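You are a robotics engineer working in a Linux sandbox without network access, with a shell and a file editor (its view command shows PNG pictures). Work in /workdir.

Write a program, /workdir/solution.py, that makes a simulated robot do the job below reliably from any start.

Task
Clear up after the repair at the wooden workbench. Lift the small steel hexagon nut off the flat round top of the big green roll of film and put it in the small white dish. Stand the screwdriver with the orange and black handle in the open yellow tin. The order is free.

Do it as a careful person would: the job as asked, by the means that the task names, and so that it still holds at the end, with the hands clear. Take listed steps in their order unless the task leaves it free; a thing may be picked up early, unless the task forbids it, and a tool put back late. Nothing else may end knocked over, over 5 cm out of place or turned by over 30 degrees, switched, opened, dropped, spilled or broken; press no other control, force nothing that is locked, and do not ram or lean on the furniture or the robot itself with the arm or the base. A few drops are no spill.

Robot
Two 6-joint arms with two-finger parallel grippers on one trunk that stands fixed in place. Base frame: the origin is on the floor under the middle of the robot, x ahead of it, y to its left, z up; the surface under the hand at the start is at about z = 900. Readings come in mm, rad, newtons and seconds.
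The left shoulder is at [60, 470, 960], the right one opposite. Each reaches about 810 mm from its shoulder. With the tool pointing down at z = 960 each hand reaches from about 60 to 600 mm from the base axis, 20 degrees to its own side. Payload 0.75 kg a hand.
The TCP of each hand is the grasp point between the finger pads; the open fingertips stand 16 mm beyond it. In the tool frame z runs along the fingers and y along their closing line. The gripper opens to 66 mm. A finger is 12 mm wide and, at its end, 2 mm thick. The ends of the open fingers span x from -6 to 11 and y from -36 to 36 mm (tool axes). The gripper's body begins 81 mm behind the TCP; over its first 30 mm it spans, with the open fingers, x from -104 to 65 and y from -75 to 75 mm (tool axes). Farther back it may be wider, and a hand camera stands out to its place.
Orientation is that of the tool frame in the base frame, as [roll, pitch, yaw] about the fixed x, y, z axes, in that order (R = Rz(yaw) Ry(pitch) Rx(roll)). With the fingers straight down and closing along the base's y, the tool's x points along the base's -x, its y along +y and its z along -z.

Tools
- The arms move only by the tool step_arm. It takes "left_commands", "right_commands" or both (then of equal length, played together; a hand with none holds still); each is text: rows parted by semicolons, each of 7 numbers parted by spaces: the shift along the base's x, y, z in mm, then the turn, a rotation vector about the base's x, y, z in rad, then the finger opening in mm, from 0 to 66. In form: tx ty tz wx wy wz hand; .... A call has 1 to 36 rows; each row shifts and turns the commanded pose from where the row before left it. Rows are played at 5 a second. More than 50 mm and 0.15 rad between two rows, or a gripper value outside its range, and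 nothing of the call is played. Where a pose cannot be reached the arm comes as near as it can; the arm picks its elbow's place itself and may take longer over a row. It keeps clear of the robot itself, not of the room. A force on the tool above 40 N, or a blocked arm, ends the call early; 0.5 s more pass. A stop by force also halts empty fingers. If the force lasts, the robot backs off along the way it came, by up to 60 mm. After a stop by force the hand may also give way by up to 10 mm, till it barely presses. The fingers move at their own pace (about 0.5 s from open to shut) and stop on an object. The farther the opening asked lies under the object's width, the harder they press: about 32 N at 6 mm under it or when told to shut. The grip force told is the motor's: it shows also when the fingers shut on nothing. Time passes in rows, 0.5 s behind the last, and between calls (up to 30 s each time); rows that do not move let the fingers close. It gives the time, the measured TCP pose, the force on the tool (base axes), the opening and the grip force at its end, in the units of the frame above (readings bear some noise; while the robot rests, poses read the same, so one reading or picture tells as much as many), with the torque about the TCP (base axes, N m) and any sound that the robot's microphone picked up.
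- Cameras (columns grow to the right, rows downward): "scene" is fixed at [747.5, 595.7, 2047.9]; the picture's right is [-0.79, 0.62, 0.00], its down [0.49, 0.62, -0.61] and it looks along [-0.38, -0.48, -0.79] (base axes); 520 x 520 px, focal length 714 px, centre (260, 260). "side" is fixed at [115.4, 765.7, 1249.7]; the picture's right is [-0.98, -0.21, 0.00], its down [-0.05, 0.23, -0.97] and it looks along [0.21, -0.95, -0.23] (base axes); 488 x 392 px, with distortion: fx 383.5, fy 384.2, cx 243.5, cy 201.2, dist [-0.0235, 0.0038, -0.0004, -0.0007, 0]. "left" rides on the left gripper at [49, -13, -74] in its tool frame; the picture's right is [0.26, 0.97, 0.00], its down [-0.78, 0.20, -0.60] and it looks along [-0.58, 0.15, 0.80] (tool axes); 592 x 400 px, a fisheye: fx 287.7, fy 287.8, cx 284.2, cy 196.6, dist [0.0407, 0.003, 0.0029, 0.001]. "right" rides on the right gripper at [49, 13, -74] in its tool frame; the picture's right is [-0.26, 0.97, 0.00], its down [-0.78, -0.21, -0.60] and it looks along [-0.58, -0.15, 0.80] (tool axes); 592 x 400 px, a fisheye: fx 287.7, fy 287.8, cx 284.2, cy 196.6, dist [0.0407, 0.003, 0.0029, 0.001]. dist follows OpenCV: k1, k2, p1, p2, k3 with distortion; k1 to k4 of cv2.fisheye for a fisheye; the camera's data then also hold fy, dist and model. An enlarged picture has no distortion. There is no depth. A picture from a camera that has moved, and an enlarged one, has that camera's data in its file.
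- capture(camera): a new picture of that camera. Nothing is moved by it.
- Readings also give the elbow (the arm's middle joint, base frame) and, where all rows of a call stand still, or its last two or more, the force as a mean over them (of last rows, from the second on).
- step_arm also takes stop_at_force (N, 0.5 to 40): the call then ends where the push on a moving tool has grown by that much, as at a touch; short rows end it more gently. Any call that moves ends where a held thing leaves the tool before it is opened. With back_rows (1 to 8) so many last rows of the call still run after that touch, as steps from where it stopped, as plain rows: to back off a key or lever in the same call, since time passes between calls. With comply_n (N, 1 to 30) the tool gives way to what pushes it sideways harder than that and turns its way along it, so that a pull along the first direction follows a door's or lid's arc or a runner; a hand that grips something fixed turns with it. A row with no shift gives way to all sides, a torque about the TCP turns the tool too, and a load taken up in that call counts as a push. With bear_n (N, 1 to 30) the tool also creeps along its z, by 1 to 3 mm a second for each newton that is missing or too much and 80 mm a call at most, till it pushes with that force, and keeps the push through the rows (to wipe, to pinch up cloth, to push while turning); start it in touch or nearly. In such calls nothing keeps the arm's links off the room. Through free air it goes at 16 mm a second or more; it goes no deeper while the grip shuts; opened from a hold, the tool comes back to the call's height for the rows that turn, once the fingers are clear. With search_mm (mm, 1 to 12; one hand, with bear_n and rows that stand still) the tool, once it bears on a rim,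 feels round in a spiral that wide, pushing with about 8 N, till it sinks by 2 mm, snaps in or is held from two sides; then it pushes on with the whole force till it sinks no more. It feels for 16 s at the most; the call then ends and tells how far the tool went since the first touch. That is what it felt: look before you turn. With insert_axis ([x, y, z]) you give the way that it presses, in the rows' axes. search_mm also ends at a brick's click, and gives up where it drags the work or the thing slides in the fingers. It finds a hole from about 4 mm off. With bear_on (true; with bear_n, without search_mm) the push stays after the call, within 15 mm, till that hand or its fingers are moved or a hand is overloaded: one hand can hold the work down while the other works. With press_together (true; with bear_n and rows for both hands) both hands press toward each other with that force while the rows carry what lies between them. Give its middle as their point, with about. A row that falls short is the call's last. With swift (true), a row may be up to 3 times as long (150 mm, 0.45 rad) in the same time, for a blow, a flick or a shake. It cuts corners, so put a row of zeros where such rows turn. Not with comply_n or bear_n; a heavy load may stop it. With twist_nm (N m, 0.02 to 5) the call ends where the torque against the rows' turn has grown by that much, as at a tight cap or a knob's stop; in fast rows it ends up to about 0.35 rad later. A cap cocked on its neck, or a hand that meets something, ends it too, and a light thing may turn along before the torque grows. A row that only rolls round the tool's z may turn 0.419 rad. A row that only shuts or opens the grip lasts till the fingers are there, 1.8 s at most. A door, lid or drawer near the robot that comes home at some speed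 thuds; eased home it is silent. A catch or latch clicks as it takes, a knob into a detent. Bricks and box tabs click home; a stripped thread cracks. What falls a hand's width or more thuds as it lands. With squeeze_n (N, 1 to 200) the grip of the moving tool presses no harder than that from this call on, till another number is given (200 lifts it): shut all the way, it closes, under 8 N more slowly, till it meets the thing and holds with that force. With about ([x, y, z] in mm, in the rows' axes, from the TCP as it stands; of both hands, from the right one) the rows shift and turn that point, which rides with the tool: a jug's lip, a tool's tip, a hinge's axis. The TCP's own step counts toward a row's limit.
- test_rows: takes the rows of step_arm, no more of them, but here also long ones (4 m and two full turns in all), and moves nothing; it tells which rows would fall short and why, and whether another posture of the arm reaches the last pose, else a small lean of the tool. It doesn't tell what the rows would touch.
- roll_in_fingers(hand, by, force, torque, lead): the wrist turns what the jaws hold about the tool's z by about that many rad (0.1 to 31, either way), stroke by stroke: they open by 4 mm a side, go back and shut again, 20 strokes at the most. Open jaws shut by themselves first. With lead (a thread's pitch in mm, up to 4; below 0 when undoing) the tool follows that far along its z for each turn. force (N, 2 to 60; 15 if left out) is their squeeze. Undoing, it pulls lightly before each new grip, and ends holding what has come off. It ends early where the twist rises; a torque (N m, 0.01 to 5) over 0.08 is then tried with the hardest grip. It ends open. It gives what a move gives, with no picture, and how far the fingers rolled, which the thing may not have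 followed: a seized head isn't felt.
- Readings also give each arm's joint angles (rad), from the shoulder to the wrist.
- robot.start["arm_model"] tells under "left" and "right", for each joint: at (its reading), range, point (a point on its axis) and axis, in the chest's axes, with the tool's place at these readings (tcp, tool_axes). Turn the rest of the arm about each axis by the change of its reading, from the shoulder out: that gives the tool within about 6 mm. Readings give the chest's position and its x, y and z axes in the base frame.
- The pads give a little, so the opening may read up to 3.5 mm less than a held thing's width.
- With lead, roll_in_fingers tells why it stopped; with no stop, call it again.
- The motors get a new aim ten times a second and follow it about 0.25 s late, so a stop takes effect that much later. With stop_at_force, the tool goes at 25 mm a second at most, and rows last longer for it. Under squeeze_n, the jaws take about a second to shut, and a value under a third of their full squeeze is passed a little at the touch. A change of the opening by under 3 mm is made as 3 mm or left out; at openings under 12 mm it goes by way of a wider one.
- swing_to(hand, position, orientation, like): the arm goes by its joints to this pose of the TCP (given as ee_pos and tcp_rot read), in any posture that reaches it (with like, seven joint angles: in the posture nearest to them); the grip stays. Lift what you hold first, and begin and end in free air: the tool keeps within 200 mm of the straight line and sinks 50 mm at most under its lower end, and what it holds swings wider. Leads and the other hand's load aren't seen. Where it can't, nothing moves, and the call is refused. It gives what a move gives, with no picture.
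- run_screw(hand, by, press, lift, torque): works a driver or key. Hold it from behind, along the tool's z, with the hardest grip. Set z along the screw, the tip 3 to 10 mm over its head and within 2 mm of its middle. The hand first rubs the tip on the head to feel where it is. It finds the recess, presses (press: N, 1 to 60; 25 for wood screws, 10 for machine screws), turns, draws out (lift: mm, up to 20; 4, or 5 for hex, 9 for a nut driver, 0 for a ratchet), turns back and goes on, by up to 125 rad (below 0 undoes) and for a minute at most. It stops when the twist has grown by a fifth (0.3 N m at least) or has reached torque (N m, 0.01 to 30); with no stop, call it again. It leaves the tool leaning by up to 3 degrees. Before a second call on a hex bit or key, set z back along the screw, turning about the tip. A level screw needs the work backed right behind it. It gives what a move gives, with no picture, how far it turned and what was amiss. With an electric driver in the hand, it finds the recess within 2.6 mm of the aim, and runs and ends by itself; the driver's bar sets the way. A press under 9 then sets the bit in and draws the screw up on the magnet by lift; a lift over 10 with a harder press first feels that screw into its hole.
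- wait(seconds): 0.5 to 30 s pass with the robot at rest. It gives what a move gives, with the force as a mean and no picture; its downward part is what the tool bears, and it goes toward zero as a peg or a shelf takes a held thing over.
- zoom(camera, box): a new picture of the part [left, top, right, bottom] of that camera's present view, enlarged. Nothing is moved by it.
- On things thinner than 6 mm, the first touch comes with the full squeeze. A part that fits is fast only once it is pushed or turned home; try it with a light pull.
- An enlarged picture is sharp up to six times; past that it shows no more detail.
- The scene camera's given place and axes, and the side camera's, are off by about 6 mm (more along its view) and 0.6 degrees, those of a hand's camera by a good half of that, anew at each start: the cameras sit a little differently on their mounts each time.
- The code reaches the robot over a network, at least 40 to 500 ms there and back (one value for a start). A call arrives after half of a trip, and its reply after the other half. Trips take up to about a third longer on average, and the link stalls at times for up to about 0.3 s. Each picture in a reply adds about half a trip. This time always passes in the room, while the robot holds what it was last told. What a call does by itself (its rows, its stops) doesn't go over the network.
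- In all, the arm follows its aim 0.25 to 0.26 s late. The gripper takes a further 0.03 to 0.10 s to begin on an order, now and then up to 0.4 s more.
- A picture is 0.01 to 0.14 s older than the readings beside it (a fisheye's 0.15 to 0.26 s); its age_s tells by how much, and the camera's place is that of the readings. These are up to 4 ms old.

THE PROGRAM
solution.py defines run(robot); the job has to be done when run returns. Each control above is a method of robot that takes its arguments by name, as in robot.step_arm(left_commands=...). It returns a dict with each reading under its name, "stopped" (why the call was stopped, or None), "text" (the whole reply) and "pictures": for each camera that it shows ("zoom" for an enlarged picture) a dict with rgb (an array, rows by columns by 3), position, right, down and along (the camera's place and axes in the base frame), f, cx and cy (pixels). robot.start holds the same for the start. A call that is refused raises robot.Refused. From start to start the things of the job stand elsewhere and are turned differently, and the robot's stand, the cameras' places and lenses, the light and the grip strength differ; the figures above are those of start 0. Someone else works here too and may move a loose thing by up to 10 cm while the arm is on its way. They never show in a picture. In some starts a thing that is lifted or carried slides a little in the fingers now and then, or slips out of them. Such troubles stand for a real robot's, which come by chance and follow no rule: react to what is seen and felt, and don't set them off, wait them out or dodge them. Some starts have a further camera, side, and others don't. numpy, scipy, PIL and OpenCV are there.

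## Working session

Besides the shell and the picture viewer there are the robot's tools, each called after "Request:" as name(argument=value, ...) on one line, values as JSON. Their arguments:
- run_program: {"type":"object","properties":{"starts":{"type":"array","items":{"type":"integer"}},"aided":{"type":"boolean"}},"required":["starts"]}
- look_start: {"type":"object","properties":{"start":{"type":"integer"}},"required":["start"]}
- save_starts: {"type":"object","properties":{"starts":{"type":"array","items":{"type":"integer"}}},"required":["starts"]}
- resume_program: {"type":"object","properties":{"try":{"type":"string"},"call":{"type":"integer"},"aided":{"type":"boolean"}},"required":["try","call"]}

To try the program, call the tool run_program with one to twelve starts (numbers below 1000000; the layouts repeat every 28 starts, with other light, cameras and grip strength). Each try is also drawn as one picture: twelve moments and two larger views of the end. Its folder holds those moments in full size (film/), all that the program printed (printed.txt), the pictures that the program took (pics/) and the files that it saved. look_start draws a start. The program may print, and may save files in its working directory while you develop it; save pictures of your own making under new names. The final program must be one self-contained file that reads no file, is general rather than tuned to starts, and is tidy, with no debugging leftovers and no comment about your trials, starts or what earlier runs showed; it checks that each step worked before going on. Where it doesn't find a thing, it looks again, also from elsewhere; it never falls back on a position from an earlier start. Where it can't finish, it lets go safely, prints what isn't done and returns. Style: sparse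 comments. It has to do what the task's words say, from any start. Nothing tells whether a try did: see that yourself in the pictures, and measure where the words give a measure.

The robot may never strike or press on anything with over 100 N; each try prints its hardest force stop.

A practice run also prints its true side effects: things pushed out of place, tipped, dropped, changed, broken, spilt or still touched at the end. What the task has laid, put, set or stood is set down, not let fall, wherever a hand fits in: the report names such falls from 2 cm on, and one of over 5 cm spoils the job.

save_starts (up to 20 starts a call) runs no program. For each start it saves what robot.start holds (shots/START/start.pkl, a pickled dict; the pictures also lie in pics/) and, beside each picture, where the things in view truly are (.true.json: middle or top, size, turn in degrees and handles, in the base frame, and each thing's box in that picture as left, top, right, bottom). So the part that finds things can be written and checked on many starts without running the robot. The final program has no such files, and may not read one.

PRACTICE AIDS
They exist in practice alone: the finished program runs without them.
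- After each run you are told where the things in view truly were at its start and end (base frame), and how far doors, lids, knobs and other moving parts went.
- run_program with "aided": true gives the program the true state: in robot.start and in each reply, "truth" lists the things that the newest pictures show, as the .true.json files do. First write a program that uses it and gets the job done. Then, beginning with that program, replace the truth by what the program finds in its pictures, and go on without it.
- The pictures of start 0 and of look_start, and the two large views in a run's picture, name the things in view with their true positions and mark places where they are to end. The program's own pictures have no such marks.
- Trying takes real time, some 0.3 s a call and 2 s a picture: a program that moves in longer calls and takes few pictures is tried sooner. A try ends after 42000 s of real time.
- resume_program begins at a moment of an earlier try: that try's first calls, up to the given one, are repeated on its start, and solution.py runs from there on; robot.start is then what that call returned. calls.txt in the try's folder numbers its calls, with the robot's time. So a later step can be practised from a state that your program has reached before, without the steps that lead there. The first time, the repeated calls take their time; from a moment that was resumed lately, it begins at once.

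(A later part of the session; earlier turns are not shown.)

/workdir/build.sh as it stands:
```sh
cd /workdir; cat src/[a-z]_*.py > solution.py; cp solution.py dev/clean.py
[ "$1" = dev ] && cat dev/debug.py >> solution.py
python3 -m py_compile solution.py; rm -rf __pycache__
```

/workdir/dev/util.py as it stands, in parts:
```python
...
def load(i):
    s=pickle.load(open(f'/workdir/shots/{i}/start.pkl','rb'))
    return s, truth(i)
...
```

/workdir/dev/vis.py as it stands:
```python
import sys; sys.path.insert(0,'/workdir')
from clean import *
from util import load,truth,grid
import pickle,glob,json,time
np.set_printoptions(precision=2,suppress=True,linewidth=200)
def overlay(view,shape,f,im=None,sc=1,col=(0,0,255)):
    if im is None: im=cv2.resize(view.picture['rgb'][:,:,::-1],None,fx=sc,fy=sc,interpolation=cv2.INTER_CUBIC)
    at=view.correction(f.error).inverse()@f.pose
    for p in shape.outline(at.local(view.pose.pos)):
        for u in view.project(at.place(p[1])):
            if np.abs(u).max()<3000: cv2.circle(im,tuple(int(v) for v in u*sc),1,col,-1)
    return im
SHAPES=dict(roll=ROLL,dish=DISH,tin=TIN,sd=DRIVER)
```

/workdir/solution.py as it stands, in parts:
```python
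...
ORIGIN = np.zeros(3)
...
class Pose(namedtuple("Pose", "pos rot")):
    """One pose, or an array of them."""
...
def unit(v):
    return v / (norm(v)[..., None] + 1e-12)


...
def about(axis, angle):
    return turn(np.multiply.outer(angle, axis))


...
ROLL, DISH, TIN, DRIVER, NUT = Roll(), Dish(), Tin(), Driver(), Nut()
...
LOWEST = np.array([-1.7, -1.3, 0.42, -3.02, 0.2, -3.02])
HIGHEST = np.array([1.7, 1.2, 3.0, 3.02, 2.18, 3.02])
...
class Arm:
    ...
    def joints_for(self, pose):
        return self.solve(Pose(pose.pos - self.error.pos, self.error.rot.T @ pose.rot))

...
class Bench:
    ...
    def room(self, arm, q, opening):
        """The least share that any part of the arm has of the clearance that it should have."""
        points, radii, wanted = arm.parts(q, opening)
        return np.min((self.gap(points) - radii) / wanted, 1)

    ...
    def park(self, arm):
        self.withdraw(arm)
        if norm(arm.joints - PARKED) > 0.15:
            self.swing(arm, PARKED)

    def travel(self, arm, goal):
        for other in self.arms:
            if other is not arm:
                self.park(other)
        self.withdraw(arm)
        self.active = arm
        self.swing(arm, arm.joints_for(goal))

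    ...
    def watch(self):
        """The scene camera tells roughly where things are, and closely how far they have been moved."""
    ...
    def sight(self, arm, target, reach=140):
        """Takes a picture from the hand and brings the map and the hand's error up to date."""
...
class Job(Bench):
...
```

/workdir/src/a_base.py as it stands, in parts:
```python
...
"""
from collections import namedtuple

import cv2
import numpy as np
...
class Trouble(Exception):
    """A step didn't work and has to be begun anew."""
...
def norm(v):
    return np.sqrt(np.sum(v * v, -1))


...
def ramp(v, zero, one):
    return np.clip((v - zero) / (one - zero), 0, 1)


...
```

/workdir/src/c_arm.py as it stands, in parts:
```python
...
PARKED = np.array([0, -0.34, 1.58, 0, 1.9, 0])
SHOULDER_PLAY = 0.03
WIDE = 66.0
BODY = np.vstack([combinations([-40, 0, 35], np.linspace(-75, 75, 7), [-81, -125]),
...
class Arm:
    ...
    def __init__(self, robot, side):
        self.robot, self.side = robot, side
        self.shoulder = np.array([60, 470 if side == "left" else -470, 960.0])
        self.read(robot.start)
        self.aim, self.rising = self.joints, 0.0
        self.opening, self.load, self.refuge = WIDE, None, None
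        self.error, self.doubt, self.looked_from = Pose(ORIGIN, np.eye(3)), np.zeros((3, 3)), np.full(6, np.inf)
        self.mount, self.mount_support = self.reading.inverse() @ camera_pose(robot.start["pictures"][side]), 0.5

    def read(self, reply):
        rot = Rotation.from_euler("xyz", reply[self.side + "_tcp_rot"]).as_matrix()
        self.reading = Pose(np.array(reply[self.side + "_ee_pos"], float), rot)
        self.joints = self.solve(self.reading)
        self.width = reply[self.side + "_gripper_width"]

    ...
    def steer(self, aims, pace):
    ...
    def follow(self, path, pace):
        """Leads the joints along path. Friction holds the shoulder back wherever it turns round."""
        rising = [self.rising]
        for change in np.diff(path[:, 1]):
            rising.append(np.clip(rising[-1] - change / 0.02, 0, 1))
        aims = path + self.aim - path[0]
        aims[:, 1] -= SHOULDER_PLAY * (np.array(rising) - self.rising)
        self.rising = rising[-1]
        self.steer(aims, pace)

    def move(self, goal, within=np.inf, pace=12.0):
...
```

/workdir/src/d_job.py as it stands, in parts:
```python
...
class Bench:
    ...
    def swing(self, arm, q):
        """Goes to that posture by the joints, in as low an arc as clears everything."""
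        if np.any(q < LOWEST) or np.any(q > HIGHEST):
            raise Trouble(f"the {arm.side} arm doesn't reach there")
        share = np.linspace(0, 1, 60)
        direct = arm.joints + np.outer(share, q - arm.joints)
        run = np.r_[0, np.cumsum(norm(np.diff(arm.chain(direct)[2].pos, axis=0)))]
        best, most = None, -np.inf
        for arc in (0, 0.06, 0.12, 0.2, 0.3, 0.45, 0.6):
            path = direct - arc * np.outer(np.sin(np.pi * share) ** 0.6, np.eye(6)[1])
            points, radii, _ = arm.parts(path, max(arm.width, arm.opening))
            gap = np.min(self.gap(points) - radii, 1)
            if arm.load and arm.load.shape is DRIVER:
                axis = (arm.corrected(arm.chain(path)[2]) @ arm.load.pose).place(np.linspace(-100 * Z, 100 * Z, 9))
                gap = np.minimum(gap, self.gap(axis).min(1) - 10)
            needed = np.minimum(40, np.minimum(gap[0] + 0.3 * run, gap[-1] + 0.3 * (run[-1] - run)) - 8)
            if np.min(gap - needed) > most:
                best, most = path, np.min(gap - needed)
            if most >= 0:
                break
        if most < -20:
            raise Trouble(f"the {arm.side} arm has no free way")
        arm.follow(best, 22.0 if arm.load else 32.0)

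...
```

```bash
cd /workdir && cat dev/debug.py; cat dev/util.py; cat dev/t_plan.py; ls runs | tail -20
```

```text
# ==== debugging hooks (development builds only)
import pickle, time, traceback
np.set_printoptions(precision=1, suppress=True, linewidth=220)
_LOG = []; _S = {'truth': {}, 'ims': [], 'fits': [], 'clock': 0}
class _Robot:
    def __init__(s, r): s.r = r; s.start = r.start; s.Refused = r.Refused; s.note(r.start)
    def note(s, r):
        _S['clock'] = r.get('clock', _S['clock'])
        t = r.get('truth')
        if t:
            for x in t: _S['truth'][x['name']] = x
        for l in r['text'].split('\n'):
            if any(k in l.lower() for k in ('sound', 'heard', 'thud', 'short')): print('   TEXT', l[:300])
        if r.get('stopped'): print('   STOP', r['stopped'], '|', [l for l in r['text'].split('\n') if 'force' in l][:6])
        return r
    def __getattr__(s, n): return lambda **k: s.note(getattr(s.r, n)(**k))
def _true(shape):
    T = _S['truth']
    try:
        if shape is NUT: return np.array(T['nut']['centre']) - 4 * Z
        if shape is DISH: return np.r_[T['oven dish']['top'][:2], 900]
        if shape is TIN: return np.r_[T['tea tin']['centre'][:2], 900]
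        if shape is DRIVER: return np.array(T['cross screwdriver']['centre'])
    except KeyError: pass
_fit = fit
def fit(view, shape, pose, *a, **k):
    f = _fit(view, shape, pose, *a, **k)
    at = view.correction(f.error).inverse() @ f.pose
    px = view.project(at.place(np.vstack([p[1] for p in shape.outline(at.local(view.pose.pos))])))
    _S['fits'].append((getattr(shape, 'name', 'fingers'), f, px)); return f
_match = match_nut
def match_nut(view, near, reach, allowed):
    p, m = _match(view, near, reach, allowed); print(f'     match_nut near {near} reach {reach}: {m:.2f}', p and p.pos); return p, m
def _picture(view, tag):
    im = np.ascontiguousarray(view.picture['rgb'][:, :, ::-1]); best = {}
    for n, f, px in _S['fits']:
        if n not in best or f.support > best[n][0].support: best[n] = f, px
    c, _ = cv2.findContours((view.free < .5).astype(np.uint8), cv2.RETR_LIST, cv2.CHAIN_APPROX_SIMPLE); cv2.drawContours(im, c, -1, (120, 60, 60), 1)
    for n, (f, px) in best.items():
        for u in px:
            if 0 <= u[0] < im.shape[1] and 0 <= u[1] < im.shape[0]: im[max(int(u[1]) - 1, 0):int(u[1]) + 1, max(int(u[0]) - 1, 0):int(u[0]) + 1] = (255, 0, 255) if f.support > .6 else (255, 255, 0)
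    cv2.putText(im, f"{len(_S['ims'])} {tag}", (4, 16), 0, .55, (0, 0, 255), 2)
    _S['ims'].append(cv2.resize(im, (592, 400)) if im.shape[:2] != (400, 592) else im); _S['fits'] = []
    return ' '.join(f'{n[:4]} {f.support:.2f}/{f.seen:.2f}' for n, (f, _) in best.items() if f.support > 0)
_sight = Bench.sight
def sight(self, arm, target, *a):
    _S['fits'] = []; state = dict(at={k.name: tuple(v) for k, v in self.at.items()}, error=tuple(arm.error), doubt=arm.doubt, load=arm.load and (arm.load.shape.name, tuple(arm.load.pose)))
    r = None
    try: r = _sight(self, arm, target, *a); return r
    finally:
        n = target.name if target else '-'; t = _true(target)
        _LOG.append(dict(state, picture=self.view.picture, side=arm.side, target=n, reading=tuple(arm.reading), mount=tuple(arm.mount), width=arm.width, truth=dict(_S['truth']), after={k.name: tuple(v) for k, v in self.at.items()}, error_after=tuple(arm.error)))
        print(f"[{_S['clock']}] #{len(_S['ims'])} sight {arm.side} {n} {r} |", _picture(self.view, n), '| E', np.degrees(turn_vector(arm.error.rot)), f'{arm.error.pos[2]:.1f}', '| at', self.at[target].pos if target in self.at else '', 'err', self.at[target].pos - t if r and t is not None else '', 'tcp', arm.tool.pos)
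        if arm.load and arm.load.shape is DRIVER:
            p = arm.load.pose; t = _true(DRIVER); print('     load s', p.inverse().pos, 'axis', (p.rot[:, 2] * 100).round(), 'err', '' if t is None else (arm.tool @ p).pos - t)
Bench.sight = sight
_watch = Bench.watch
def watch(self):
    _S['fits'] = []; _watch(self); print(f"[{_S['clock']}] #{len(_S['ims'])} watch", _picture(self.scene, 'scene'), {k.name[:4]: v.pos[:2].round() for k, v in self.at.items()})
Bench.watch = watch
_steer = Arm.steer
def steer(self, aims, pace):
    _steer(self, aims, pace); _S.setdefault('lags', []).append(((self.joints - self.aim) * 1000).round())
Arm.steer = steer
_move = Arm.move
def move(self, goal, *a, **k):
    _S['lags'] = []; d = goal.pos - self.tool.pos; _move(self, goal, *a, **k)
    print(f"[{_S['clock']}]   move by {d} x{len(_S['lags'])} left {self.tool.pos - goal.pos} lag {_S['lags'][0]} {_S['lags'][-1]} w {self.width}")
Arm.move = move
_swing = Bench.swing
def swing(self, arm, q):
    _swing(self, arm, q); print(f"[{_S['clock']}]   swing {arm.side} to {np.degrees(q).round()} left {arm.reading.pos - arm.chain(q)[2].pos} lag {_S['lags'][-1]} w {arm.width}")
Bench.swing = swing
_grip = Arm.grip
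def grip(self, o): _grip(self, o); print(f"[{_S['clock']}]   grip {o:.0f} -> {self.width}")
Arm.grip = grip
_take = Job.take
def take(self, shape, plan, *a):
    print(f"take {shape.name} {plan.arm.side} cost {plan.cost:.1f} z {(plan.goal.rot[:, 2] * 100).round()} x {(plan.goal.rot[:, 0] * 100).round()} rel {(self.at[shape].inverse() @ plan.goal).pos}"); return _take(self, shape, plan, *a)
Job.take = take
_run = run
def run(robot):
    t0 = time.process_time()
    try: _run(_Robot(robot))
    except Exception: print(traceback.format_exc())
    print('cpu', round(time.process_time() - t0), 'clock', _S['clock'])
    pickle.dump(_LOG, open('log.pkl', 'wb'))
    ims = _S['ims']
    for k in range(0, len(ims), 12):
        part = ims[k:k + 12]; part += [part[0] * 0] * (-len(part) % 3)
        cv2.imwrite(f'sheet{k // 12}.jpg', np.vstack([np.hstack(part[i:i + 3]) for i in range(0, len(part), 3)]), [cv2.IMWRITE_JPEG_QUALITY, 88])
import pickle, json, glob, numpy as np, cv2
def load(i):
    s=pickle.load(open(f'/workdir/shots/{i}/start.pkl','rb'))
    return s, truth(i)
def truth(i):
    th={}
    for j in (i%28, i%28+28, i%28+56, i):
        for f in glob.glob(f'/workdir/shots/{j}/pics/*.true.json'):
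            for t in json.load(open(f))['things']: th[t['name']]=t
    n=np.array(th['nut']['centre'][:2])
    out=dict(nut=n, roll=n+[65,0], dish=np.array(th['oven dish']['top'][:2]), tin=np.array(th['tea tin']['centre'][:2]), sd=np.array(th['cross screwdriver']['centre'][:2]), yaw=np.radians(th['cross screwdriver']['yaw']), handle=np.array(th['cross screwdriver']['handles'][0][:2]), all=th)
    return out
def proj(p,P):
    R=np.array([p['right'],p['down'],p['along']],float)
    c=(np.asarray(P,float)-p['position'])@R.T
    if p.get('model')=='fisheye':
        r=np.hypot(c[...,0],c[...,1])+1e-9; t=np.arctan2(r,c[...,2]); k=p['dist']
        td=t*(1+k[0]*t**2+k[1]*t**4+k[2]*t**6+k[3]*t**8)
        x,y=c[...,0]/r*td,c[...,1]/r*td
    else:
        x,y=c[...,0]/c[...,2],c[...,1]/c[...,2]
        if p.get('model')=='radial':
            k=p['dist']; r2=x*x+y*y; g=1+k[0]*r2+k[1]*r2*r2+k[4]*r2**3
            x,y=x*g+2*k[2]*x*y+k[3]*(r2+2*x*x), y*g+k[2]*(r2+2*y*y)+2*k[3]*x*y
    return np.stack([p['cx']+p['f']*x,p['cy']+p.get('fy',p['f'])*y],-1)
def circ(c,r,z,n=60):
    a=np.linspace(0,2*np.pi,n,endpoint=False)
    return np.stack([c[0]+r*np.cos(a),c[1]+r*np.sin(a),np.full(n,z)],1)
def draw(p,t,sc=1):
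    im=cv2.resize(p['rgb'][:,:,::-1],None,fx=sc,fy=sc,interpolation=cv2.INTER_CUBIC)
    a=np.array([np.cos(t['yaw']),np.sin(t['yaw'])])
    for P in [circ(t['roll'],100,1030),circ(t['roll'],100,900),circ(t['nut'],9,1038,6),circ(t['dish'],40,930),circ(t['tin'],41,1005),circ(t['tin'],41,900),np.array([[*(t['sd']+k*a),915] for k in np.linspace(-102,102,9)])]:
        for u in proj(p,P):
            if np.abs(u).max()<5000: cv2.circle(im,tuple(int(v) for v in (u+.5)*sc),1,(0,0,255),-1)
    return im
def grid(ims,n,path):
    h=max(i.shape[0] for i in ims); w=max(i.shape[1] for i in ims)
    ims=[cv2.copyMakeBorder(i,0,h-i.shape[0],0,w-i.shape[1],0) for i in ims]
    while len(ims)%n: ims.append(ims[0]*0)
    cv2.imwrite(path,np.vstack([np.hstack(ims[i:i+n]) for i in range(0,len(ims),n)]))
from vis import *
class R: pass
def setup(i):
    s,t=load(i); r=R(); r.start=s; j=Job(r)
    for a in j.arms: a.joints=PARKED
    I=np.eye(3)
    j.at={ROLL:Pose(np.r_[t['roll'],900.],I),TIN:Pose(np.r_[t['tin'],900.],I),DISH:Pose(np.r_[t['dish'],900.],I),DRIVER:Pose(np.r_[t['sd'],915.5],about(Z,t['yaw'])@about(Y,np.pi/2)),NUT:Pose(np.r_[t['nut'],1030.],about(Z,np.pi/2))}
    j.active=j.arms[0]
    return j,t
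def show(p,ref=None):
    if np.isinf(p.cost): return 'NONE'
    return f"{p.arm.side[0]} {p.cost:4.1f} tilt {np.degrees(np.arccos(-p.goal.rot[2,2])):3.0f} q {np.degrees(p.arm.joints_for(p.goal)).round()[2:]}"+('' if ref is None else f" s {(ref.inverse()@p.goal).pos[2]:.0f} b {np.degrees(np.arcsin((ref.inverse()@p.goal).rot[2,2])):.0f}")
if __name__=='__main__':
  for i in range(28):
    j,t=setup(i); t0=time.time()
    p=cheapest(j.plan_nut_grasp(a) for a in j.arms); a=p.arm
    a.load=Load(NUT,p.goal.inverse()@j.at[NUT],16)
    d=j.plan_nut_down(a,j.at[DISH].pos+4*Z,np.vstack([ORIGIN, circle(8, 0, 6), circle(15, 0, 8)])); a.load=None
    g=cheapest(j.plan_direct_grasp(a,j.at[DRIVER]) for a in j.arms)
    out=f'{i:2d} nut {show(p)} | dish {show(d)} | sd {show(g,j.at[DRIVER])}'
    if np.isfinite(g.cost): out+=' | tin '+show(j.plan_standing(g.arm,g.goal.inverse()@j.at[DRIVER]))
    if g.cost>6: out+='\n        any '+' / '.join(show(j.plan_any_grasp(a),j.at[DRIVER]) for a in j.arms)
    print(out,round(time.time()-t0,1))
003_start0
004_start0
005_start0
006_start16
007_start16
008_start16
009_start15
010_start15
011_start1
012_start1
013_start8
```

```bash
cd /workdir && ls runs/013_start8/ runs/013_start8/pics; cat runs/012_start1/printed.txt | head -50
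```

```text
runs/013_start8/:
pics

runs/013_start8/pics:
000_left.json
000_left.png
000_right.json
000_right.png
000_scene.json
000_scene.png
000_side.json
000_side.png
left start [ 264.5  119.  1191.2] [0. 0. 0. 0. 0. 0.]
left zero [ 264.8  119.1 1191.2] [-0.  0. -0.  3.  0.  1.]
left synced 2.1 [ 264.8  118.4 1189.8] [-1.  4. -0.  0.  1. -1.]
left moved [ 307.8  467.3 1153.2] [-12.  28.  -7.   1.   5. -15.]
left    wait [ 307.7  467.3 1153. ] [-12.  28.  -6.   1.   5. -15.]
left moved [ 472.   312.7 1122.2] [ 2. 14. -2. -2. 13. -3.]
left    wait [ 472.2  312.5 1122.7] [ 1. 15. -5.  0. 14. -3.]
left moved [ 540.1  145.2 1066.2] [ 5.  2. 23. -2. -4. -5.]
left    wait [ 540.3  144.9 1066.4] [ 5.  4. 19. -2. -2. -4.]
left moved [ 443.1  328.4 1198.5] [ 2. 37. -5. -3. -0.  6.]
left    wait [ 442.3  328.9 1198.1] [ 3. 34. -1. -3.  0.  4.]
left synced 23.3 [ 442.3  328.9 1198. ] [ 0. -0.  1. -0. -0. -0.]
left moved [ 306.9  470.1 1153.2] [-3. 22. -2.  4.  1.  2.]
left    wait [ 305.9  470.4 1152.9] [ 2. 19.  2. -1.  0.  1.]
left moved [ 468.9  314.7 1122.2] [ 2. -0. 18.  0.  7. -5.]
left    wait [ 469.5  313.8 1122.4] [ 0.  1. 16.  1.  5. -6.]
left moved [ 539.5  144.5 1067.2] [ 4. 11.  3. -4. 14.  3.]
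left    wait [ 540.1  143.8 1067.4] [ 4. 14. -2. -3. 14.  4.]
left moved [ 441.8  327.8 1198.2] [-1. 30.  5. -2. -6.  3.]
left    wait [ 441.5  328.1 1198. ] [-1. 28.  8. -2. -7.  3.]
right start [ 300.5 -470.  1158.1] [0. 0. 0. 0. 0. 0.]
right zero [ 300.1 -470.3 1158.2] [-3.  1. -1.  2.  4. -1.]
right synced 44.9 [ 300.1 -470.3 1158.2] [0. 0. 0. 0. 0. 0.]
right moved [ 301.6 -470.5 1155.9] [-5.  1.  7.  4.  2. -5.]
right    wait [ 301.7 -470.4 1155.9] [-5.  2.  7.  4.  2. -5.]
right moved [ 414.6 -211.5 1120.1] [-1.  3. 19. -9.  2. -1.]
right    wait [ 414.8 -211.2 1120.5] [-1.  5. 16. -8.  3. -1.]
right moved [ 465.2  -55.8 1066.9] [-3.  9.  7. -5. 10. -2.]
right    wait [ 465.4  -55.5 1067.2] [-3. 11.  3. -4. 12. -4.]
right moved [ 386.4 -223.2 1198.7] [ 4. 36. -4. -2. -5.  3.]
right    wait [ 386.2 -223.4 1198.5] [ 3. 36. -3. -1. -4.  3.]
right synced 63.4 [ 386.1 -223.8 1197.4] [ 0. -0.  3. -2.  0.  0.]
right moved [ 306.7 -468.9 1152.3] [ 1. 16.  6.  5. -8.  2.]
right    wait [ 306.4 -469.  1152. ] [ 1. 15.  9.  4. -9.  2.]
right moved [ 414.2 -211.6 1121. ] [-2.  2. 18. -5.  3. -1.]
right    wait [ 414.4 -211.2 1121.4] [-2.  2. 18. -4.  1. -2.]
right moved [ 465.9  -56.8 1065.3] [-5.  8. 15. -3.  7. -3.]
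right    wait [ 466.1  -56.5 1065.7] [-5.  8. 13. -3.  5. -3.]
right moved [ 385.6 -224.5 1198.9] [ 2. 31.  2. -3. -6.  5.]
right    wait [ 384.7 -225.  1198.9] [ 3. 29.  3. -4. -3.  6.]
```

View /workdir/runs/013_start8/pics/000_scene.png

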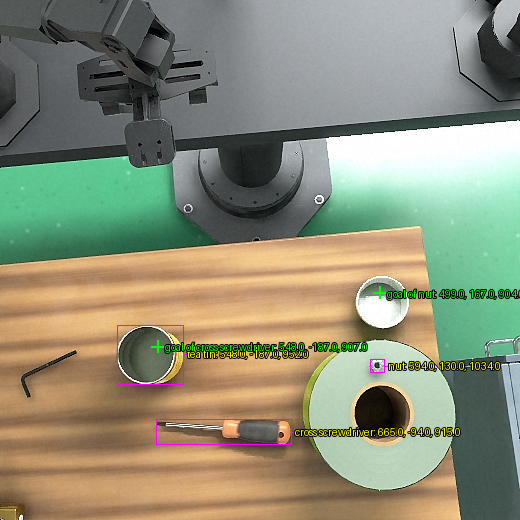

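```bash
cd /workdir && python3 - <<'EOF'
import re
p='src/c_arm.py'; s=open(p).read()
s=s.replace("""SHOULDER_PLAY = 0.03
""","""SAG = np.array([0, 0.007, 0.008, 0, 0.002, 0])
PLAY = np.array([0, 0.028, 0, 0, 0, 0])
""")
s=s.replace("""        self.aim, self.rising = self.joints, 0.0
        self.opening, self.load""","""        self.aim, self.rising, self.in_step = self.joints, 0.0, False
        self.opening, self.load""")
s=s.replace("""        rot = Rotation.from_euler("xyz", reply[self.side + "_tcp_rot"]).as_matrix()
""","""        self.reply = reply
        rot = Rotation.from_euler("xyz", reply[self.side + "_tcp_rot"]).as_matrix()
""")
s=s.replace("""                self.aim, self.rising = self.joints, 0.0
                raise Trouble(f"the {self.side} arm was stopped: {reply['stopped']}")
""","""                self.aim, self.rising, self.in_step = self.joints, 0.0, False
                raise Trouble(f"the {self.side} arm was stopped: {reply['stopped']}")

    def get_in_step(self):
        \"\"\"Makes the pose at which the arm stands its commanded one, since rows count from that.\"\"\"
        position, orientation, like = (list(self.reply[self.side + name]) for name in ("_ee_pos", "_tcp_rot", "_joint angles"))
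        self.in_step = True
        with suppress(self.robot.Refused):
            self.read(self.robot.swing_to(hand=self.side, position=position, orientation=orientation, like=like))
            self.aim, self.rising = self.joints, 0.0
""")
s=s.replace("""        aims = path + self.aim - path[0]
        aims[:, 1] -= SHOULDER_PLAY * (np.array(rising) - self.rising)
        self.rising = rising[-1]
        self.steer(aims, pace)
""","""        lags = SAG + np.outer(rising, PLAY)
        fading = ramp(np.r_[0, np.cumsum(norm(np.diff(path, axis=0)))], 1.0, 0.3)
        self.rising = rising[-1]
        self.steer(path - lags - np.outer(fading, path[0] - self.aim - lags[0]), pace)
""")
open(p,'w').write(s)
p='src/a_base.py'; s=open(p).read()
s=s.replace("from collections import namedtuple\n","from collections import namedtuple\nfrom contextlib import suppress\n")
open(p,'w').write(s)
p='src/d_job.py'; s=open(p).read()
s=s.replace("""        share = np.linspace(0, 1, 60)
        direct =""","""        if not arm.in_step:
            arm.get_in_step()
        share = np.linspace(0, 1, 60)
        direct =""")
open(p,'w').write(s)
EOF
sh build.sh dev; grep -n "joint angles" -r runs/012_start1/*.py 2>/dev/null | head; python3 -c "
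import pickle; s=pickle.load(open('shots/1/start.pkl','rb')); print([k for k in s]); print(type(s['left_ee_pos']))"
```

```text
1103:                r=robot.swing_to(hand=arm.side,position=list(p.pos),orientation=list(Rotation.from_matrix(p.rot).as_euler('xyz')),like=last[arm.side+'_joint angles'] if k else robot.start[arm.side+'_joint angles'])
['stopped', 'text', 'clock', 'left_ee_pos', 'left_tcp_rot', 'left_contact_force', 'left_moment', 'left_gripper_width', 'left_grip_force', 'left_joint angles', 'left_elbow', 'right_ee_pos', 'right_tcp_rot', 'right_contact_force', 'right_moment', 'right_gripper_width', 'right_grip_force', 'right_joint angles', 'right_elbow', 'chest position', 'chest axes', 'pictures', 'arm_model']
<class 'list'>
```

Request:
run_program(starts=[1], aided=true)

```text
start 1: the program ran to its end; ended at 131 s after 86 calls; force stops 0; side effects: none; picture: runs/014_start1/film.png
truly, at the start (base frame, mm): nut middle [485.0, 143.0, 1034.0], turned -90.0 degrees; oven dish top [305.0, 165.0, 904.0], turned 139.0 degrees; cross screwdriver middle [397.0, -33.0, 915.0], turned 173.0 degrees; tea tin middle [497.0, -211.0, 952.0], turned -66.0 degrees; drying dish middle [305.0, 165.0, 915.0], turned 139.0 degrees; hex key middle [450.0, -337.0, 902.0], turned -70.0 degrees; scrubbing brush middle [367.0, -700.0, 942.0], turned 0.0 degrees; rubber mallet middle [450.0, -487.0, 929.0], turned 0.0 degrees; film roll middle [550.0, 143.0, 965.0], turned -90.0 degrees; seal jaw middle [650.0, -457.0, 920.0], turned -96.0 degrees; pull wheel middle [650.0, -590.0, 930.0], turned -96.0 degrees
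truly, at the end (base frame, mm): nut middle [485.0, 143.0, 1034.0], turned -90.0 degrees; oven dish top [305.0, 165.0, 904.0], turned 139.0 degrees; cross screwdriver middle [506.0, -223.0, 994.0], turned 119.0 degrees; tea tin middle [497.0, -213.0, 952.0], turned -67.0 degrees; hex key middle [450.0, -337.0, 902.0], turned -70.0 degrees; scrubbing brush middle [367.0, -700.0, 942.0], turned 0.0 degrees; rubber mallet middle [450.0, -487.0, 929.0], turned 0.0 degrees; drying dish middle [305.0, 165.0, 915.0], turned 139.0 degrees; seal jaw middle [650.0, -457.0, 920.0], turned -96.0 degrees; pull wheel middle [650.0, -590.0, 930.0], turned -96.0 degrees
.] [-3. 45. 24. -2. -6. -2.] w 31.1
[103.9] #27 sight right - False | scre 0.66/0.89 | E [-2.7  3.8  0. ] 2.8 | at  err  tcp [ 436.9  -55.7 1002.1]
     load s [ -6.5   1.2 -53.6] axis [-98.   1. -20.] err [ 0.4 -0.9  1.2]
[108.7]   swing right to [ 51.  19.  72. -83.  87. -86.] left [ 0.1 -0.6  1. ] lag [-2. -0.  5. 17. -6. -1.] w 31.1
[108.7] #28 watch film 0.96/1.00 tin 0.48/1.00 dish 1.00/1.00 {'film': array([550., 140.]), 'tin': array([ 497., -213.]), 'dish': array([307., 170.]), 'nut': array([291., 194.])}
[108.7] #29 sight right tin True | scre 0.63/0.89 tin 0.94/0.35 | E [-3.   3.9  0. ] 4.5 | at [ 475.8 -229.7  900. ] err [-21.2 -18.7   0. ] tcp [ 508.  -236.4 1196.2]
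     load s [ -6.7   1.2 -53.5] axis [-98.   0. -20.] err [-1.1 -9.   0.8]
[110.3]   swing right to [ 48.  18.  77. -83.  84. -83.] left [ 0.8  3.8 -5.8] lag [ 2. 41. -3. 19.  1. -7.] w 30.9
[110.3] #30 sight right tin True | scre 0.62/0.89 tin 0.94/0.38 | E [-2.2  4.5  0.1] 6.0 | at [ 476.1 -225.9  900. ] err [-20.9 -14.9   0. ] tcp [ 517.5 -248.9 1179.1]
     load s [ -6.6   1.2 -53.5] axis [-98.   1. -20.] err [-2.4 -8.3  1.8]
[112.7]   move by [ -8.3   4.5 -54.2] x1 left [ 1.6 -2.9  7.5] lag [ -5.   7. -12.  17.  -3. -13.] [ -5.   7. -12.  17.  -3. -13.] w 30.9
[112.7] #31 sight right tin True | scre 0.63/0.90 tin 0.93/0.31 | E [-1.8  5.1  0.1] 7.3 | at [ 479.2 -222.9  900. ] err [-17.8 -11.9   0. ] tcp [ 510.8 -247.3 1133.7]
     load s [ -6.6   1.2 -53.5] axis [-98.   1. -20.] err [-2.9 -8.8  3.3]
[115.0]   move by [ -6.   10.2 -64.7] x1 left [-1.1 -0.9 -1.6] lag [ -4.  -0.   6.  13. -11.  -6.] [ -4.  -0.   6.  13. -11.  -6.] w 30.9
[115.0] #32 sight right tin False | scre 0.64/0.89 tin 0.39/0.20 | E [-1.8  5.1  0.1] 7.3 | at [ 479.2 -222.9  900. ] err  tcp [ 503.7 -238.  1067.4]
     load s [ -6.6   1.2 -53.5] axis [-98.   1. -21.] err [-3.5 -9.5  4. ]
[120.8]   move by [ -0.9   2.1 -14.1] x5 left [ 1.9 -2.   4.7] lag [ -1.  -6.   2.   3.  -5. -18.] [ -9. -26.  -8. -41.  15.  -7.] w 30.9
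[122.3]   grip 66 -> 66.0
[124.5]   move by [-70.8  52.   32.9] x1 left [-1.3 -0.3 -5.9] lag [ 0. 35. 15.  5. -6. -3.] [ 0. 35. 15.  5. -6. -3.] w 66.0
[124.5] #33 sight right tin True | scre 0.23/0.78 tin 0.90/1.00 | E [ 1.3 -3.5  0.1] 5.7 | at [ 501.6 -217.2  900. ] err [ 4.6 -4.2  0. ] tcp [ 430.3 -182.6 1058.3]
Done: the screwdriver stands in the tin
[131.1]   swing right to [  0. -19.  91.   0. 109.   0.] left [-1.1 -0.3  4.1] lag [  8.  12.   5. -11.  -4.  -5.] w 66.0
cpu 10 clock 131.1
```

```bash
cd /workdir && head -c 14000 runs/014_start1/printed.txt; ls runs/014_start1
```

```text
[4.5]   swing left to [  0. -19.  91.   0. 109.   0.] left [-2.9  1.2  8.1] lag [ 8. 22. -9. -4. 11.  9.] w 66.0
[4.5] #0 watch film 0.96/1.00 tin 0.77/1.00 dish 0.98/1.00 scre 0.96/1.00 {'film': array([550., 140.]), 'tin': array([ 500., -214.]), 'dish': array([306., 161.]), 'scre': array([400., -37.])}
[9.9]   swing left to [-40.   7.  75. -15.  99. -88.] left [-0.5  4.4  0.9] lag [ 5. -6. 21.  7.  1.  3.] w 66.0
[9.9] #1 sight left dish True | fing 0.89/1.00 film 0.92/0.16 scre 0.93/0.64 dish 1.00/1.00 | E [-1.8  1.7 -0. ] -3.3 | at [300.9 166.7 900. ] err [-4.1  1.7  0. ] tcp [ 322.7  183.2 1097. ]
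     match_nut near [300.9 166.7 904. ] reach 30: 0.25 [277.4 148.7 904. ]
     match_nut near [ 550.2  140.4 1030. ] reach 95: 0.01 [ 468.7   84.4 1030. ]
     match_nut near [346.5 254.3 900. ] reach 180: 0.45 [224.  145.8 900. ]
[12.2]   swing left to [-52.   2.  85. -13.  96. -83.] left [ 2.6 -4.6  2.5] lag [ 8. 35. -2. -3.  3.  1.] w 66.0
     match_nut near [300.9 166.7 904. ] reach 30: 0.22 [282.4 145.2 904. ]
     match_nut near [ 550.2  140.4 1030. ] reach 95: 0.14 [ 512.2  173.9 1030. ]
     match_nut near [294.2 212.6 900. ] reach 180: 0.46 [202.2 128.6 900. ]
[12.2] #2 sight left nut True | fing 0.89/1.00 film 1.00/0.21 dish 1.00/1.00 scre 0.94/0.63 nut 0.86/1.00 | E [-1.9  0.8 -0. ] -2.3 | at [202.2 129.  900. ] err [-282.8  -14.  -130. ] tcp [ 248.5  153.2 1080.9]
take nut left cost 0.3 z [-16.  -6. -98.] x [-92. -34.  17.] rel [ 5.6 -0.  17. ]
[14.4]   grip 40 -> 40.0
[16.0]   swing left to [-60.   5.  96.  -8.  82. -79.] left [-2.4  0.1  3.4] lag [-0. -7.  5.  1.  1. -6.] w 40.0
[16.0] #3 watch film 0.96/1.00 tin 0.76/1.00 dish 1.00/1.00 scre 0.97/1.00 {'film': array([550., 140.]), 'tin': array([ 500., -214.]), 'dish': array([301., 167.]), 'scre': array([388., -21.]), 'nut': array([202., 129.])}
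     match_nut near [202.2 129.  900. ] reach 15: 0.26 [214.2 127.  900. ]
[16.0] #4 sight left nut False | film 1.00/0.06 dish 0.98/0.78 scre 0.90/0.25 | E [-0.8  0.6 -0. ] -1.9 | at [202.2 129.  900. ] err  tcp [218.1 135.9 999.6]
Trying again: the nut isn't where it was
[18.2]   grip 66 -> 66.0
[20.7]   swing left to [ -41.    2.   81.  -14.   94. -102.] left [ 0.2 -1.3 -2.6] lag [-5. 36.  7.  6. -1.  0.] w 66.0
[20.7] #5 sight left dish True | fing 0.75/1.00 film 1.00/0.14 dish 1.00/1.00 | E [-0.9  0.6 -0. ] -2.6 | at [304.2 169.  900. ] err [-0.8  4.   0. ] tcp [ 313.5  186.8 1096. ]
     match_nut near [304.2 169.  904. ] reach 30: 0.21 [282.2 162.  904. ]
     match_nut near [ 550.2  140.4 1030. ] reach 95: 0.11 [ 458.2  103.9 1030. ]
     match_nut near [321.8 269.4 900. ] reach 180: 0.44 [227.8 147.9 900. ]
[23.0]   swing left to [-51.  -2.  90. -14.  91. -96.] left [1.2 1.7 6. ] lag [ 3. 28. -4.  1.  9. -2.] w 66.0
     match_nut near [304.2 169.  904. ] reach 30: 0.27 [286.7 191.  904. ]
     match_nut near [ 550.2  140.4 1030. ] reach 95: 0.00 [ 459.2  173.9 1030. ]
     match_nut near [273.4 237.1 900. ] reach 180: 0.37 [205.9 140.1 900. ]
[23.0] #6 sight left nut True | fing 0.78/1.00 dish 1.00/0.76 scre 0.92/0.71 nut 0.78/1.00 | E [-1.1  0.4 -0. ] -2.7 | at [205.7 140.5 900. ] err [-279.3   -2.5 -130. ] tcp [ 246.7  167.  1083.3]
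take nut left cost 0.3 z [-16.  -6. -98.] x [-92. -35.  17.] rel [ 5.6  0.  17. ]
[25.2]   grip 40 -> 40.0
[27.1]   swing left to [-58.   3.  99.  -9.  81. -78.] left [-0.5  0.5  1.6] lag [ 4. -6.  4. -5.  2. -5.] w 40.0
[27.1] #7 watch film 0.96/1.00 tin 0.76/1.00 dish 1.00/1.00 scre 0.96/1.00 {'film': array([550., 140.]), 'tin': array([ 500., -214.]), 'dish': array([304., 169.]), 'scre': array([388., -21.]), 'nut': array([206., 140.])}
     match_nut near [205.7 140.5 900. ] reach 15: 0.29 [194.2 119.  900. ]
[27.1] #8 sight left nut False | film 1.00/0.06 dish 1.00/0.65 scre 0.94/0.26 | E [-0.2  0.  -0. ] -1.5 | at [205.7 140.5 900. ] err  tcp [223.4 147.9 998.6]
Trying again: the nut isn't where it was
[29.3]   grip 66 -> 66.0
[31.5]   swing left to [ -40.    2.   81.  -15.   94. -101.] left [ 0.9 -0.8 -6.9] lag [-1. 31. 12.  4. -1.  3.] w 66.0
[31.5] #9 sight left dish True | fing 0.75/1.00 film 1.00/0.14 dish 1.00/1.00 | E [-0.4 -0.1 -0. ] -2.6 | at [306.2 170.6 900. ] err [1.2 5.6 0. ] tcp [ 317.5  189.5 1091.4]
     match_nut near [306.2 170.6 904. ] reach 30: 0.22 [290.7 197.1 904. ]
     match_nut near [ 550.2  140.4 1030. ] reach 95: 0.11 [ 454.7  114.4 1030. ]
     match_nut near [324.5 271.5 900. ] reach 180: 0.43 [230.5 168.  900. ]
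[33.9]   swing left to [-48.  -5.  93. -15.  91. -93.] left [0.1 0.2 8.1] lag [-1. 28.  1.  4.  2. -5.] w 66.0
     match_nut near [306.2 170.6 904. ] reach 30: 0.23 [282.2 161.1 904. ]
     match_nut near [ 550.2  140.4 1030. ] reach 95: 0.00 None
     match_nut near [277.2 254.9 900. ] reach 180: 0.39 [207.2 159.4 900. ]
[33.9] #10 sight left nut True | fing 0.79/1.00 dish 0.98/0.80 scre 0.88/0.66 nut 0.86/1.00 | E [-0.5 -0.2 -0. ] -3.2 | at [207.  159.4 900. ] err [-278.    16.4 -130. ] tcp [ 248.2  185.7 1084.8]
take nut left cost 0.3 z [-15.  -8. -98.] x [-87. -46.  17.] rel [ 5.6  0.  17. ]
[36.1]   grip 40 -> 40.0
[37.7]   swing left to [-56.  -1. 104. -10.  79. -82.] left [-0.4  0.5  3.2] lag [ 3. -8.  4. -6.  3.  2.] w 40.0
[37.7] #11 watch film 0.96/1.00 tin 0.84/1.00 dish 1.00/1.00 scre 0.96/1.00 {'film': array([550., 140.]), 'tin': array([ 500., -214.]), 'dish': array([306., 171.]), 'scre': array([388., -21.]), 'nut': array([207., 159.])}
     match_nut near [207.  159.4 900. ] reach 15: 0.24 [193.5 140.4 900. ]
[37.7] #12 sight left nut False | dish 1.00/0.43 scre 1.00/0.11 | E [ 0.2 -0.6 -0. ] -2.4 | at [207.  159.4 900. ] err  tcp [223.9 169.1 999.8]
Trying again: the nut isn't where it was
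[40.4]   grip 66 -> 66.0
[42.4]   swing left to [ -39.    2.   81.  -15.   95. -101.] left [-1.1 -0.7 -0.3] lag [-6. -2.  9.  5. -1. -1.] w 66.0
[42.4] #13 sight left dish True | fing 0.75/1.00 film 1.00/0.16 dish 1.00/1.00 | E [-0.1 -0.5 -0. ] -2.3 | at [307.6 171.9 900. ] err [2.6 6.9 0. ] tcp [ 317.5  191.3 1099.2]
     match_nut near [307.6 171.9 904. ] reach 30: 0.25 [291.1 197.9 904. ]
     match_nut near [ 550.2  140.4 1030. ] reach 95: 0.17 [ 463.2   93.9 1030. ]
     match_nut near [327.  274.2 900. ] reach 180: 0.44 [232.  155.7 900. ]
[44.8]   swing left to [-49.  -3.  91. -15.  91. -94.] left [ 1.7 -0.6  3.2] lag [-1. 26. -2.  2.  3. -9.] w 66.0
     match_nut near [307.6 171.9 904. ] reach 30: 0.20 [287.6 195.4 904. ]
     match_nut near [ 550.2  140.4 1030. ] reach 95: 0.00 [ 454.2  142.4 1030. ]
     match_nut near [275.6 239.9 900. ] reach 180: 0.39 [208.6 120.4 900. ]
[44.8] #14 sight left nut True | fing 0.76/1.00 dish 1.00/0.78 scre 0.91/0.66 nut 0.67/1.00 | E [-0.7 -0.3 -0. ] -3.2 | at [208.6 120.1 900. ] err [-276.4  -22.9 -130. ] tcp [ 251.3  172.6 1079.7]
take nut left cost 0.4 z [-17.  -2. -98.] x [-97. -14.  17.] rel [ 5.6  0.  17. ]
[47.0]   grip 40 -> 40.0
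[49.3]   swing left to [-59.   9.  91.  -9.  85. -66.] left [1.5 0.6 4.1] lag [ 4. -7. -1. -3.  5. -5.] w 40.0
[49.3] #15 watch film 0.96/1.00 tin 0.79/1.00 dish 0.74/1.00 scre 0.96/1.00 {'film': array([550., 140.]), 'tin': array([ 500., -214.]), 'dish': array([308., 172.]), 'scre': array([388., -21.]), 'nut': array([209., 120.])}
     match_nut near [208.6 120.1 900. ] reach 15: 0.32 [193.6 100.1 900. ]
[49.3] #16 sight left nut True | film 1.00/0.09 dish 1.00/0.76 scre 0.32/0.35 nut 0.69/1.00 | E [-1.4 -0.6 -0. ] -2.8 | at [193.5 100.  900. ] err [-291.5  -43.  -130. ] tcp [ 229.4  123.5 1000.3]
[51.9]   move by [-26.7 -20.5 -59.7] x1 left [-0.6  0.3  0.4] lag [-1. -6.  1.  3.  5.  4.] [-1. -6.  1.  3.  5.  4.] w 40.0
     match_nut near [193.5 100.  900. ] reach 15: 0.28 [208.  105.5 900. ]
[51.9] #17 sight left nut False | dish 0.94/1.00 | E [-1.2  0.  -0. ] -0.8 | at [193.5 100.  900. ] err  tcp [202.1 103.3 943. ]
Trying again: the nut isn't where it was
[54.0]   move by [10.2  1.1 52.8] x1 left [-2.1  1.6 -8.4] lag [-2. 29. 22. -1. -8.  4.] [-2. 29. 22. -1. -8.  4.] w 40.0
[55.7]   grip 66 -> 66.0
[57.7]   swing left to [ -40.    2.   80.  -14.   95. -101.] left [-0.2  2.4 -0.6] lag [ 2. 25. 25.  2. -6. 10.] w 66.0
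[57.7] #18 sight left dish True | fing 0.74/1.00 film 1.00/0.16 dish 1.00/1.00 | E [-0.6 -0.3 -0. ] -2.2 | at [307.  170.2 900. ] err [2.  5.2 0. ] tcp [ 319.7  195.7 1097.4]
     match_nut near [307.  170.2 904. ] reach 30: 0.20 [295.  198.2 904. ]
     match_nut near [ 550.2  140.4 1030. ] reach 95: 0.18 [ 469.7  143.9 1030. ]
     match_nut near [329.9 280.6 900. ] reach 180: 0.45 [231.4 151.6 900. ]
[60.1]   swing left to [-50.  -2.  90. -15.  91. -95.] left [ 2.2 -0.4  7.5] lag [ 5. 25. -0.  4.  9. -5.] w 66.0
     match_nut near [307.  170.2 904. ] reach 30: 0.35 [290.5 193.7 904. ]
[60.1] #19 sight left nut True | fing 0.78/1.00 dish 1.00/0.78 scre 0.91/0.69 nut 0.92/1.00 | E [-1.1  0.1 -0. ] -3.0 | at [290.6 193.7 904. ] err [-194.4   50.7 -126. ] tcp [ 251.   168.7 1084. ]
Done: the nut is in the dish
[65.4]   swing left to [  0. -19.  91.   0. 109.   0.] left [-1.4 -1.5  6.4] lag [-5. 19. -1. -2. -2. -5.] w 66.0
[73.5]   swing right to [ 22.  14.  53.  14.  95. 145.] left [-0.7 -2.7 -1.1] lag [-2.  0. 20. -7.  0. -6.] w 66.0
[73.5] #20 sight right tin True | fing 0.89/1.00 scre 0.83/0.92 tin 1.00/1.00 | E [-2.6  0.5 -0. ] 7.9 | at [ 496.9 -212.7  900. ] err [-0.1 -1.7  0. ] tcp [ 475.8 -256.8 1176.5]
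[76.3]   swing right to [ 47.  25.  53.  12.  88. 138.] left [1.1 0.8 1.9] lag [ -3.  15. -11.  -1.  20.   2.] w 66.0
[76.3] #21 sight right screwdriver True | fing 0.74/1.00 tin 0.62/0.32 scre 0.98/1.00 | E [-3.1  3.   0. ] 5.3 | at [388.9 -36.6 915.8] err [-8.1 -3.6  0.8] tcp [ 386.1  -61.  1084.3]
take screwdriver right cost 1.4 z [ 18.  12. -98.] x [ 98. -11.  17.] rel [ -7.7   1.1 -53.2]
[77.9]   grip 58 -> 58.0
[91.0]   swing right to [  50.   28.   60.   -4.   76. -123.] left [ 1.1 -0.7  3.9] lag [-4.  2.  4.  6.  3. -3.] w 58.0
[91.0] #22 watch film 0.96/1.00 tin 0.77/1.00 dish 1.00/1.00 scre 0.44/1.00 {'film': array([550., 140.]), 'tin': array([ 497., -213.]), 'dish': array([307., 170.]), 'scre': array([389., -37.]), 'nut': array([291., 194.])}
[91.0] #23 sight right screwdriver True | fing 0.99/1.00 film 1.00/0.25 scre 0.88/1.00 | E [-3.1  3.5  0. ] 3.9 | at [390.6 -37.4 915.8] err [-6.4 -4.4  0.8] tcp [ 424.4  -55.1 1023.5]
[94.2]   move by [ 13.5   8.6 -70.8] x1 left [-0.8  3.2  0.7] lag [ -1.  11. -13.  10.  14.  -8.] [ -1.  11. -13.  10.  14.  -8.] w 58.0
[94.2] #24 sight right screwdriver True | film 1.00/0.12 scre 0.79/1.00 | E [-3.   3.8  0. ] 3.4 | at [395.5 -35.  915.9] err [-1.5 -2.   0.9] tcp [437.1 -43.3 952.9]
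[97.0]   move by [ 11.2   2.6 -29.3] x2 left [-1.5 -0.2  1.9] lag [  1.   5. -11.  10.  18.  -8.] [ 3. -1. -5. 10. 18. -7.] w 58.2
[97.0] #25 sight right screwdriver True | film 1.00/0.07 scre 0.77/1.00 | E [-2.8  4.   0. ] 3.0 | at [397.8 -34.  916. ] err [ 0.8 -1.   1. ] tcp [446.8 -40.9 925.1]
[99.5]   move by [ 3.8  0.9 -1.4] x2 left [-1.7  0.8  1.5] lag [  6. -12.  10.   9.  11.   1.] [  9. -19.  18.   9.   7.   9.] w 58.8
[99.5] #26 sight right screwdriver True | film 1.00/0.08 scre 0.76/1.00 | E [-2.7  3.8  0. ] 2.8 | at [398.  -34.1 916. ] err [ 1.  -1.1  1. ] tcp [448.9 -39.2 925. ]
[101.5]   grip 0 -> 30.9
[103.9]   move by [-20.4 -12.8  98.7] x1 left [  4.5  -3.4 -19.2] lag [-3. 45. 24. -2. -6. -2.] [-3. 45. 24. -2. -6. -2.] w 31.1
[103.9] #27 sight right - False | scre 0.66/0.89 | E [-2.7  3.8  0. ] 2.8 | at  err  tcp [ 436.9  -55.7 1002.1]
     load s [ -6.5   1.2 -53.6] axis [-98.   1. -20.] err [ 0.4 -0.9  1.2]
[108.7]   swing right to [ 51.  19.  72. -83.  87. -86.] left [ 0.1 -0.6  1. ] lag [-2. -0.  5. 17. -6. -1.] w 31.1
[108.7] #28 watch film 0.96/1.00 tin 0.48/1.00 dish 1.00/1.00 {'film': array([550., 140.]), 'tin': array([ 497., -213.]), 'dish': array([307., 170.]), 'nut': array([291., 194.])}
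[108.7] #29 sight right tin True | scre 0.63/0.89 tin 0.94/0.35 | E [-3.   3.9  0. ] 4.5 | at [ 475.8 -229.7  900. ] err [-21.2 -18.7   0. ] tcp [ 508.  -236.4 1196.2]
     load s [ -6.7   1.2 -53.5] axis [-98.   0. -20.] err [-1.1 -9.   0.8]
[110.3]   swing right to [ 48.  18.  77. -83.  84. -83.] left [ 0.8  3.8 -5.8] lag [ 2. 41. -3. 19.  1. -7.] w 30.9
[110.3] #30 sight right tin True | scre 0.62/0.89 tin 0.94/0.38 | E [-2.2  4.5  0.1] 6.0 | at [ 476.1 -225.9  900. ] err [-20.9 -14.9   0. ] tcp [ 517.5 -248.9 1179.1]
     load s [ -6.6   1.2 -53.5] axis [-98.   1. -20.] err [-2.4 -8.3  1.8]
[112.7]   move by [ -8.3   4.5 -54.2] x1 left [ 1.6 -2.9  7.5] lag [ -5.   7. -12.  17.  -3. -13.] [ -5.   7. -12.  17.  -3. -13.] w 30.9
[112.7] #31 sight right tin True | scre 0.63/0.90 tin 0.93/0.31 | E [-1.8  5.1  0.1] 7.3 | at [ 479.2 -222.9  900. ] err [-17.8 -11.9   0. ] tcp [ 510.8 -247.3 1133.7]
     load s [ -6.6   1.2 -53.5] axis [-98.   1. -20.] err [-2.9 -8.8  3.3]
[115.0]   move by [ -6.   10.2 -64.7] x1 left [-1.1 -0.9 -1.6] lag [ -4.  -0.   6.  13. -11.  -6.] [ -4.  -0.   6.  13. -11.  -6.] w 30.9
[115.0] #32 sight right tin False | scre 0.64/0.89 tin 0.39/0.20 | E [-1.8  5.1  0.1] 7.3 | at [ 479.2 -222.9  900. ] err  tcp [ 503.7 -238.  1067.4]
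     load s [ -6.6   1.2 -53.5] axis [-98.   1. -21.] err [-3.5 -9.5  4. ]
[120.8]   move by [ -0.9   2.1 -14.1] x5 left [ 1.9 -2.   4.7] lag [ -1.  -6.   2.   3.  -5. -18.] [ -9. -26.  -8. -41.  15.  -7.] w 30.9
[122.3]   grip 66 -> 66.0
[124.5]   move by [-70.8  52.   32.9] x1 left [-1.3 -0.3 -5.9] lag [ 0. 35. 15.  5. -6. -3.] [ 0. 35. 15.  5. -6. -3.] w 66.0
[124.5] #33 sight right tin True | scre 0.23/0.78 tin 0.90/1.00 | E [ 1.3 -3.5  0.1] 5.7 | at [ 501.6 -217.2  900. ] err [ 4.6 -4.2  0. ] tcp [ 430.3 -182.6 1058.3]
Done: the screwdriver stands in the tin
[131.1]   swing right to [  0. -19.  91.   0. 109.   0.] left [-1.1 -0.3  4.1] lag [  8.  12.   5. -11.  -4.  -5.] w 66.0
cpu 10 clock 131.1
calls.txt
film
film.png
log.pkl
pics
printed.txt
sheet0.jpg
sheet1.jpg
sheet2.jpg
solution.py
```

View /workdir/runs/014_start1/sheet0.jpg

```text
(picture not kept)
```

View /workdir/runs/014_start1/sheet2.jpg

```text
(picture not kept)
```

```bash
cd /workdir
sh build.sh dev && cat >> solution.py <<'EOF'

def _run(robot):
    job = Job(robot); rng = np.random.default_rng(1)
    for arm in job.arms: job.park(arm)
    job.watch()
    for arm in job.arms:
        spot = (job.at[TIN].pos + job.at[DRIVER].pos) / 2 if arm.side == 'right' else (job.at[ROLL].pos + 2 * job.at[DISH].pos) / 3
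        n = 0
        for k in range(4000):
            rot = about(Z, rng.uniform(-np.pi, np.pi)) @ about(Y, np.pi - rng.uniform(-1.0, 0.4))
            cam = Pose(ORIGIN, rot) @ arm.mount
            ray = unit(cam.rot[:, 2] - 0.25 * cam.rot[:, 1])
            if ray[2] > -0.5: continue
            goal = Pose(spot + 40 * Z - rng.uniform(280, 380) * ray - cam.pos, rot)
            q = arm.joints_for(goal)
            if np.any(q < LOWEST + .15) or np.any(q > HIGHEST - .15) or goal.pos[2] < 1090 or job.room(arm, q[None], 66)[0] < 2 or abs(q[3]) > 1.8: continue
            if n and norm(q - arm.joints) > 2.2: continue
            job.travel(arm, goal); job.sight(arm, None); n += 1
            if n == 16: break
EOF
```

```text
(no output)
```

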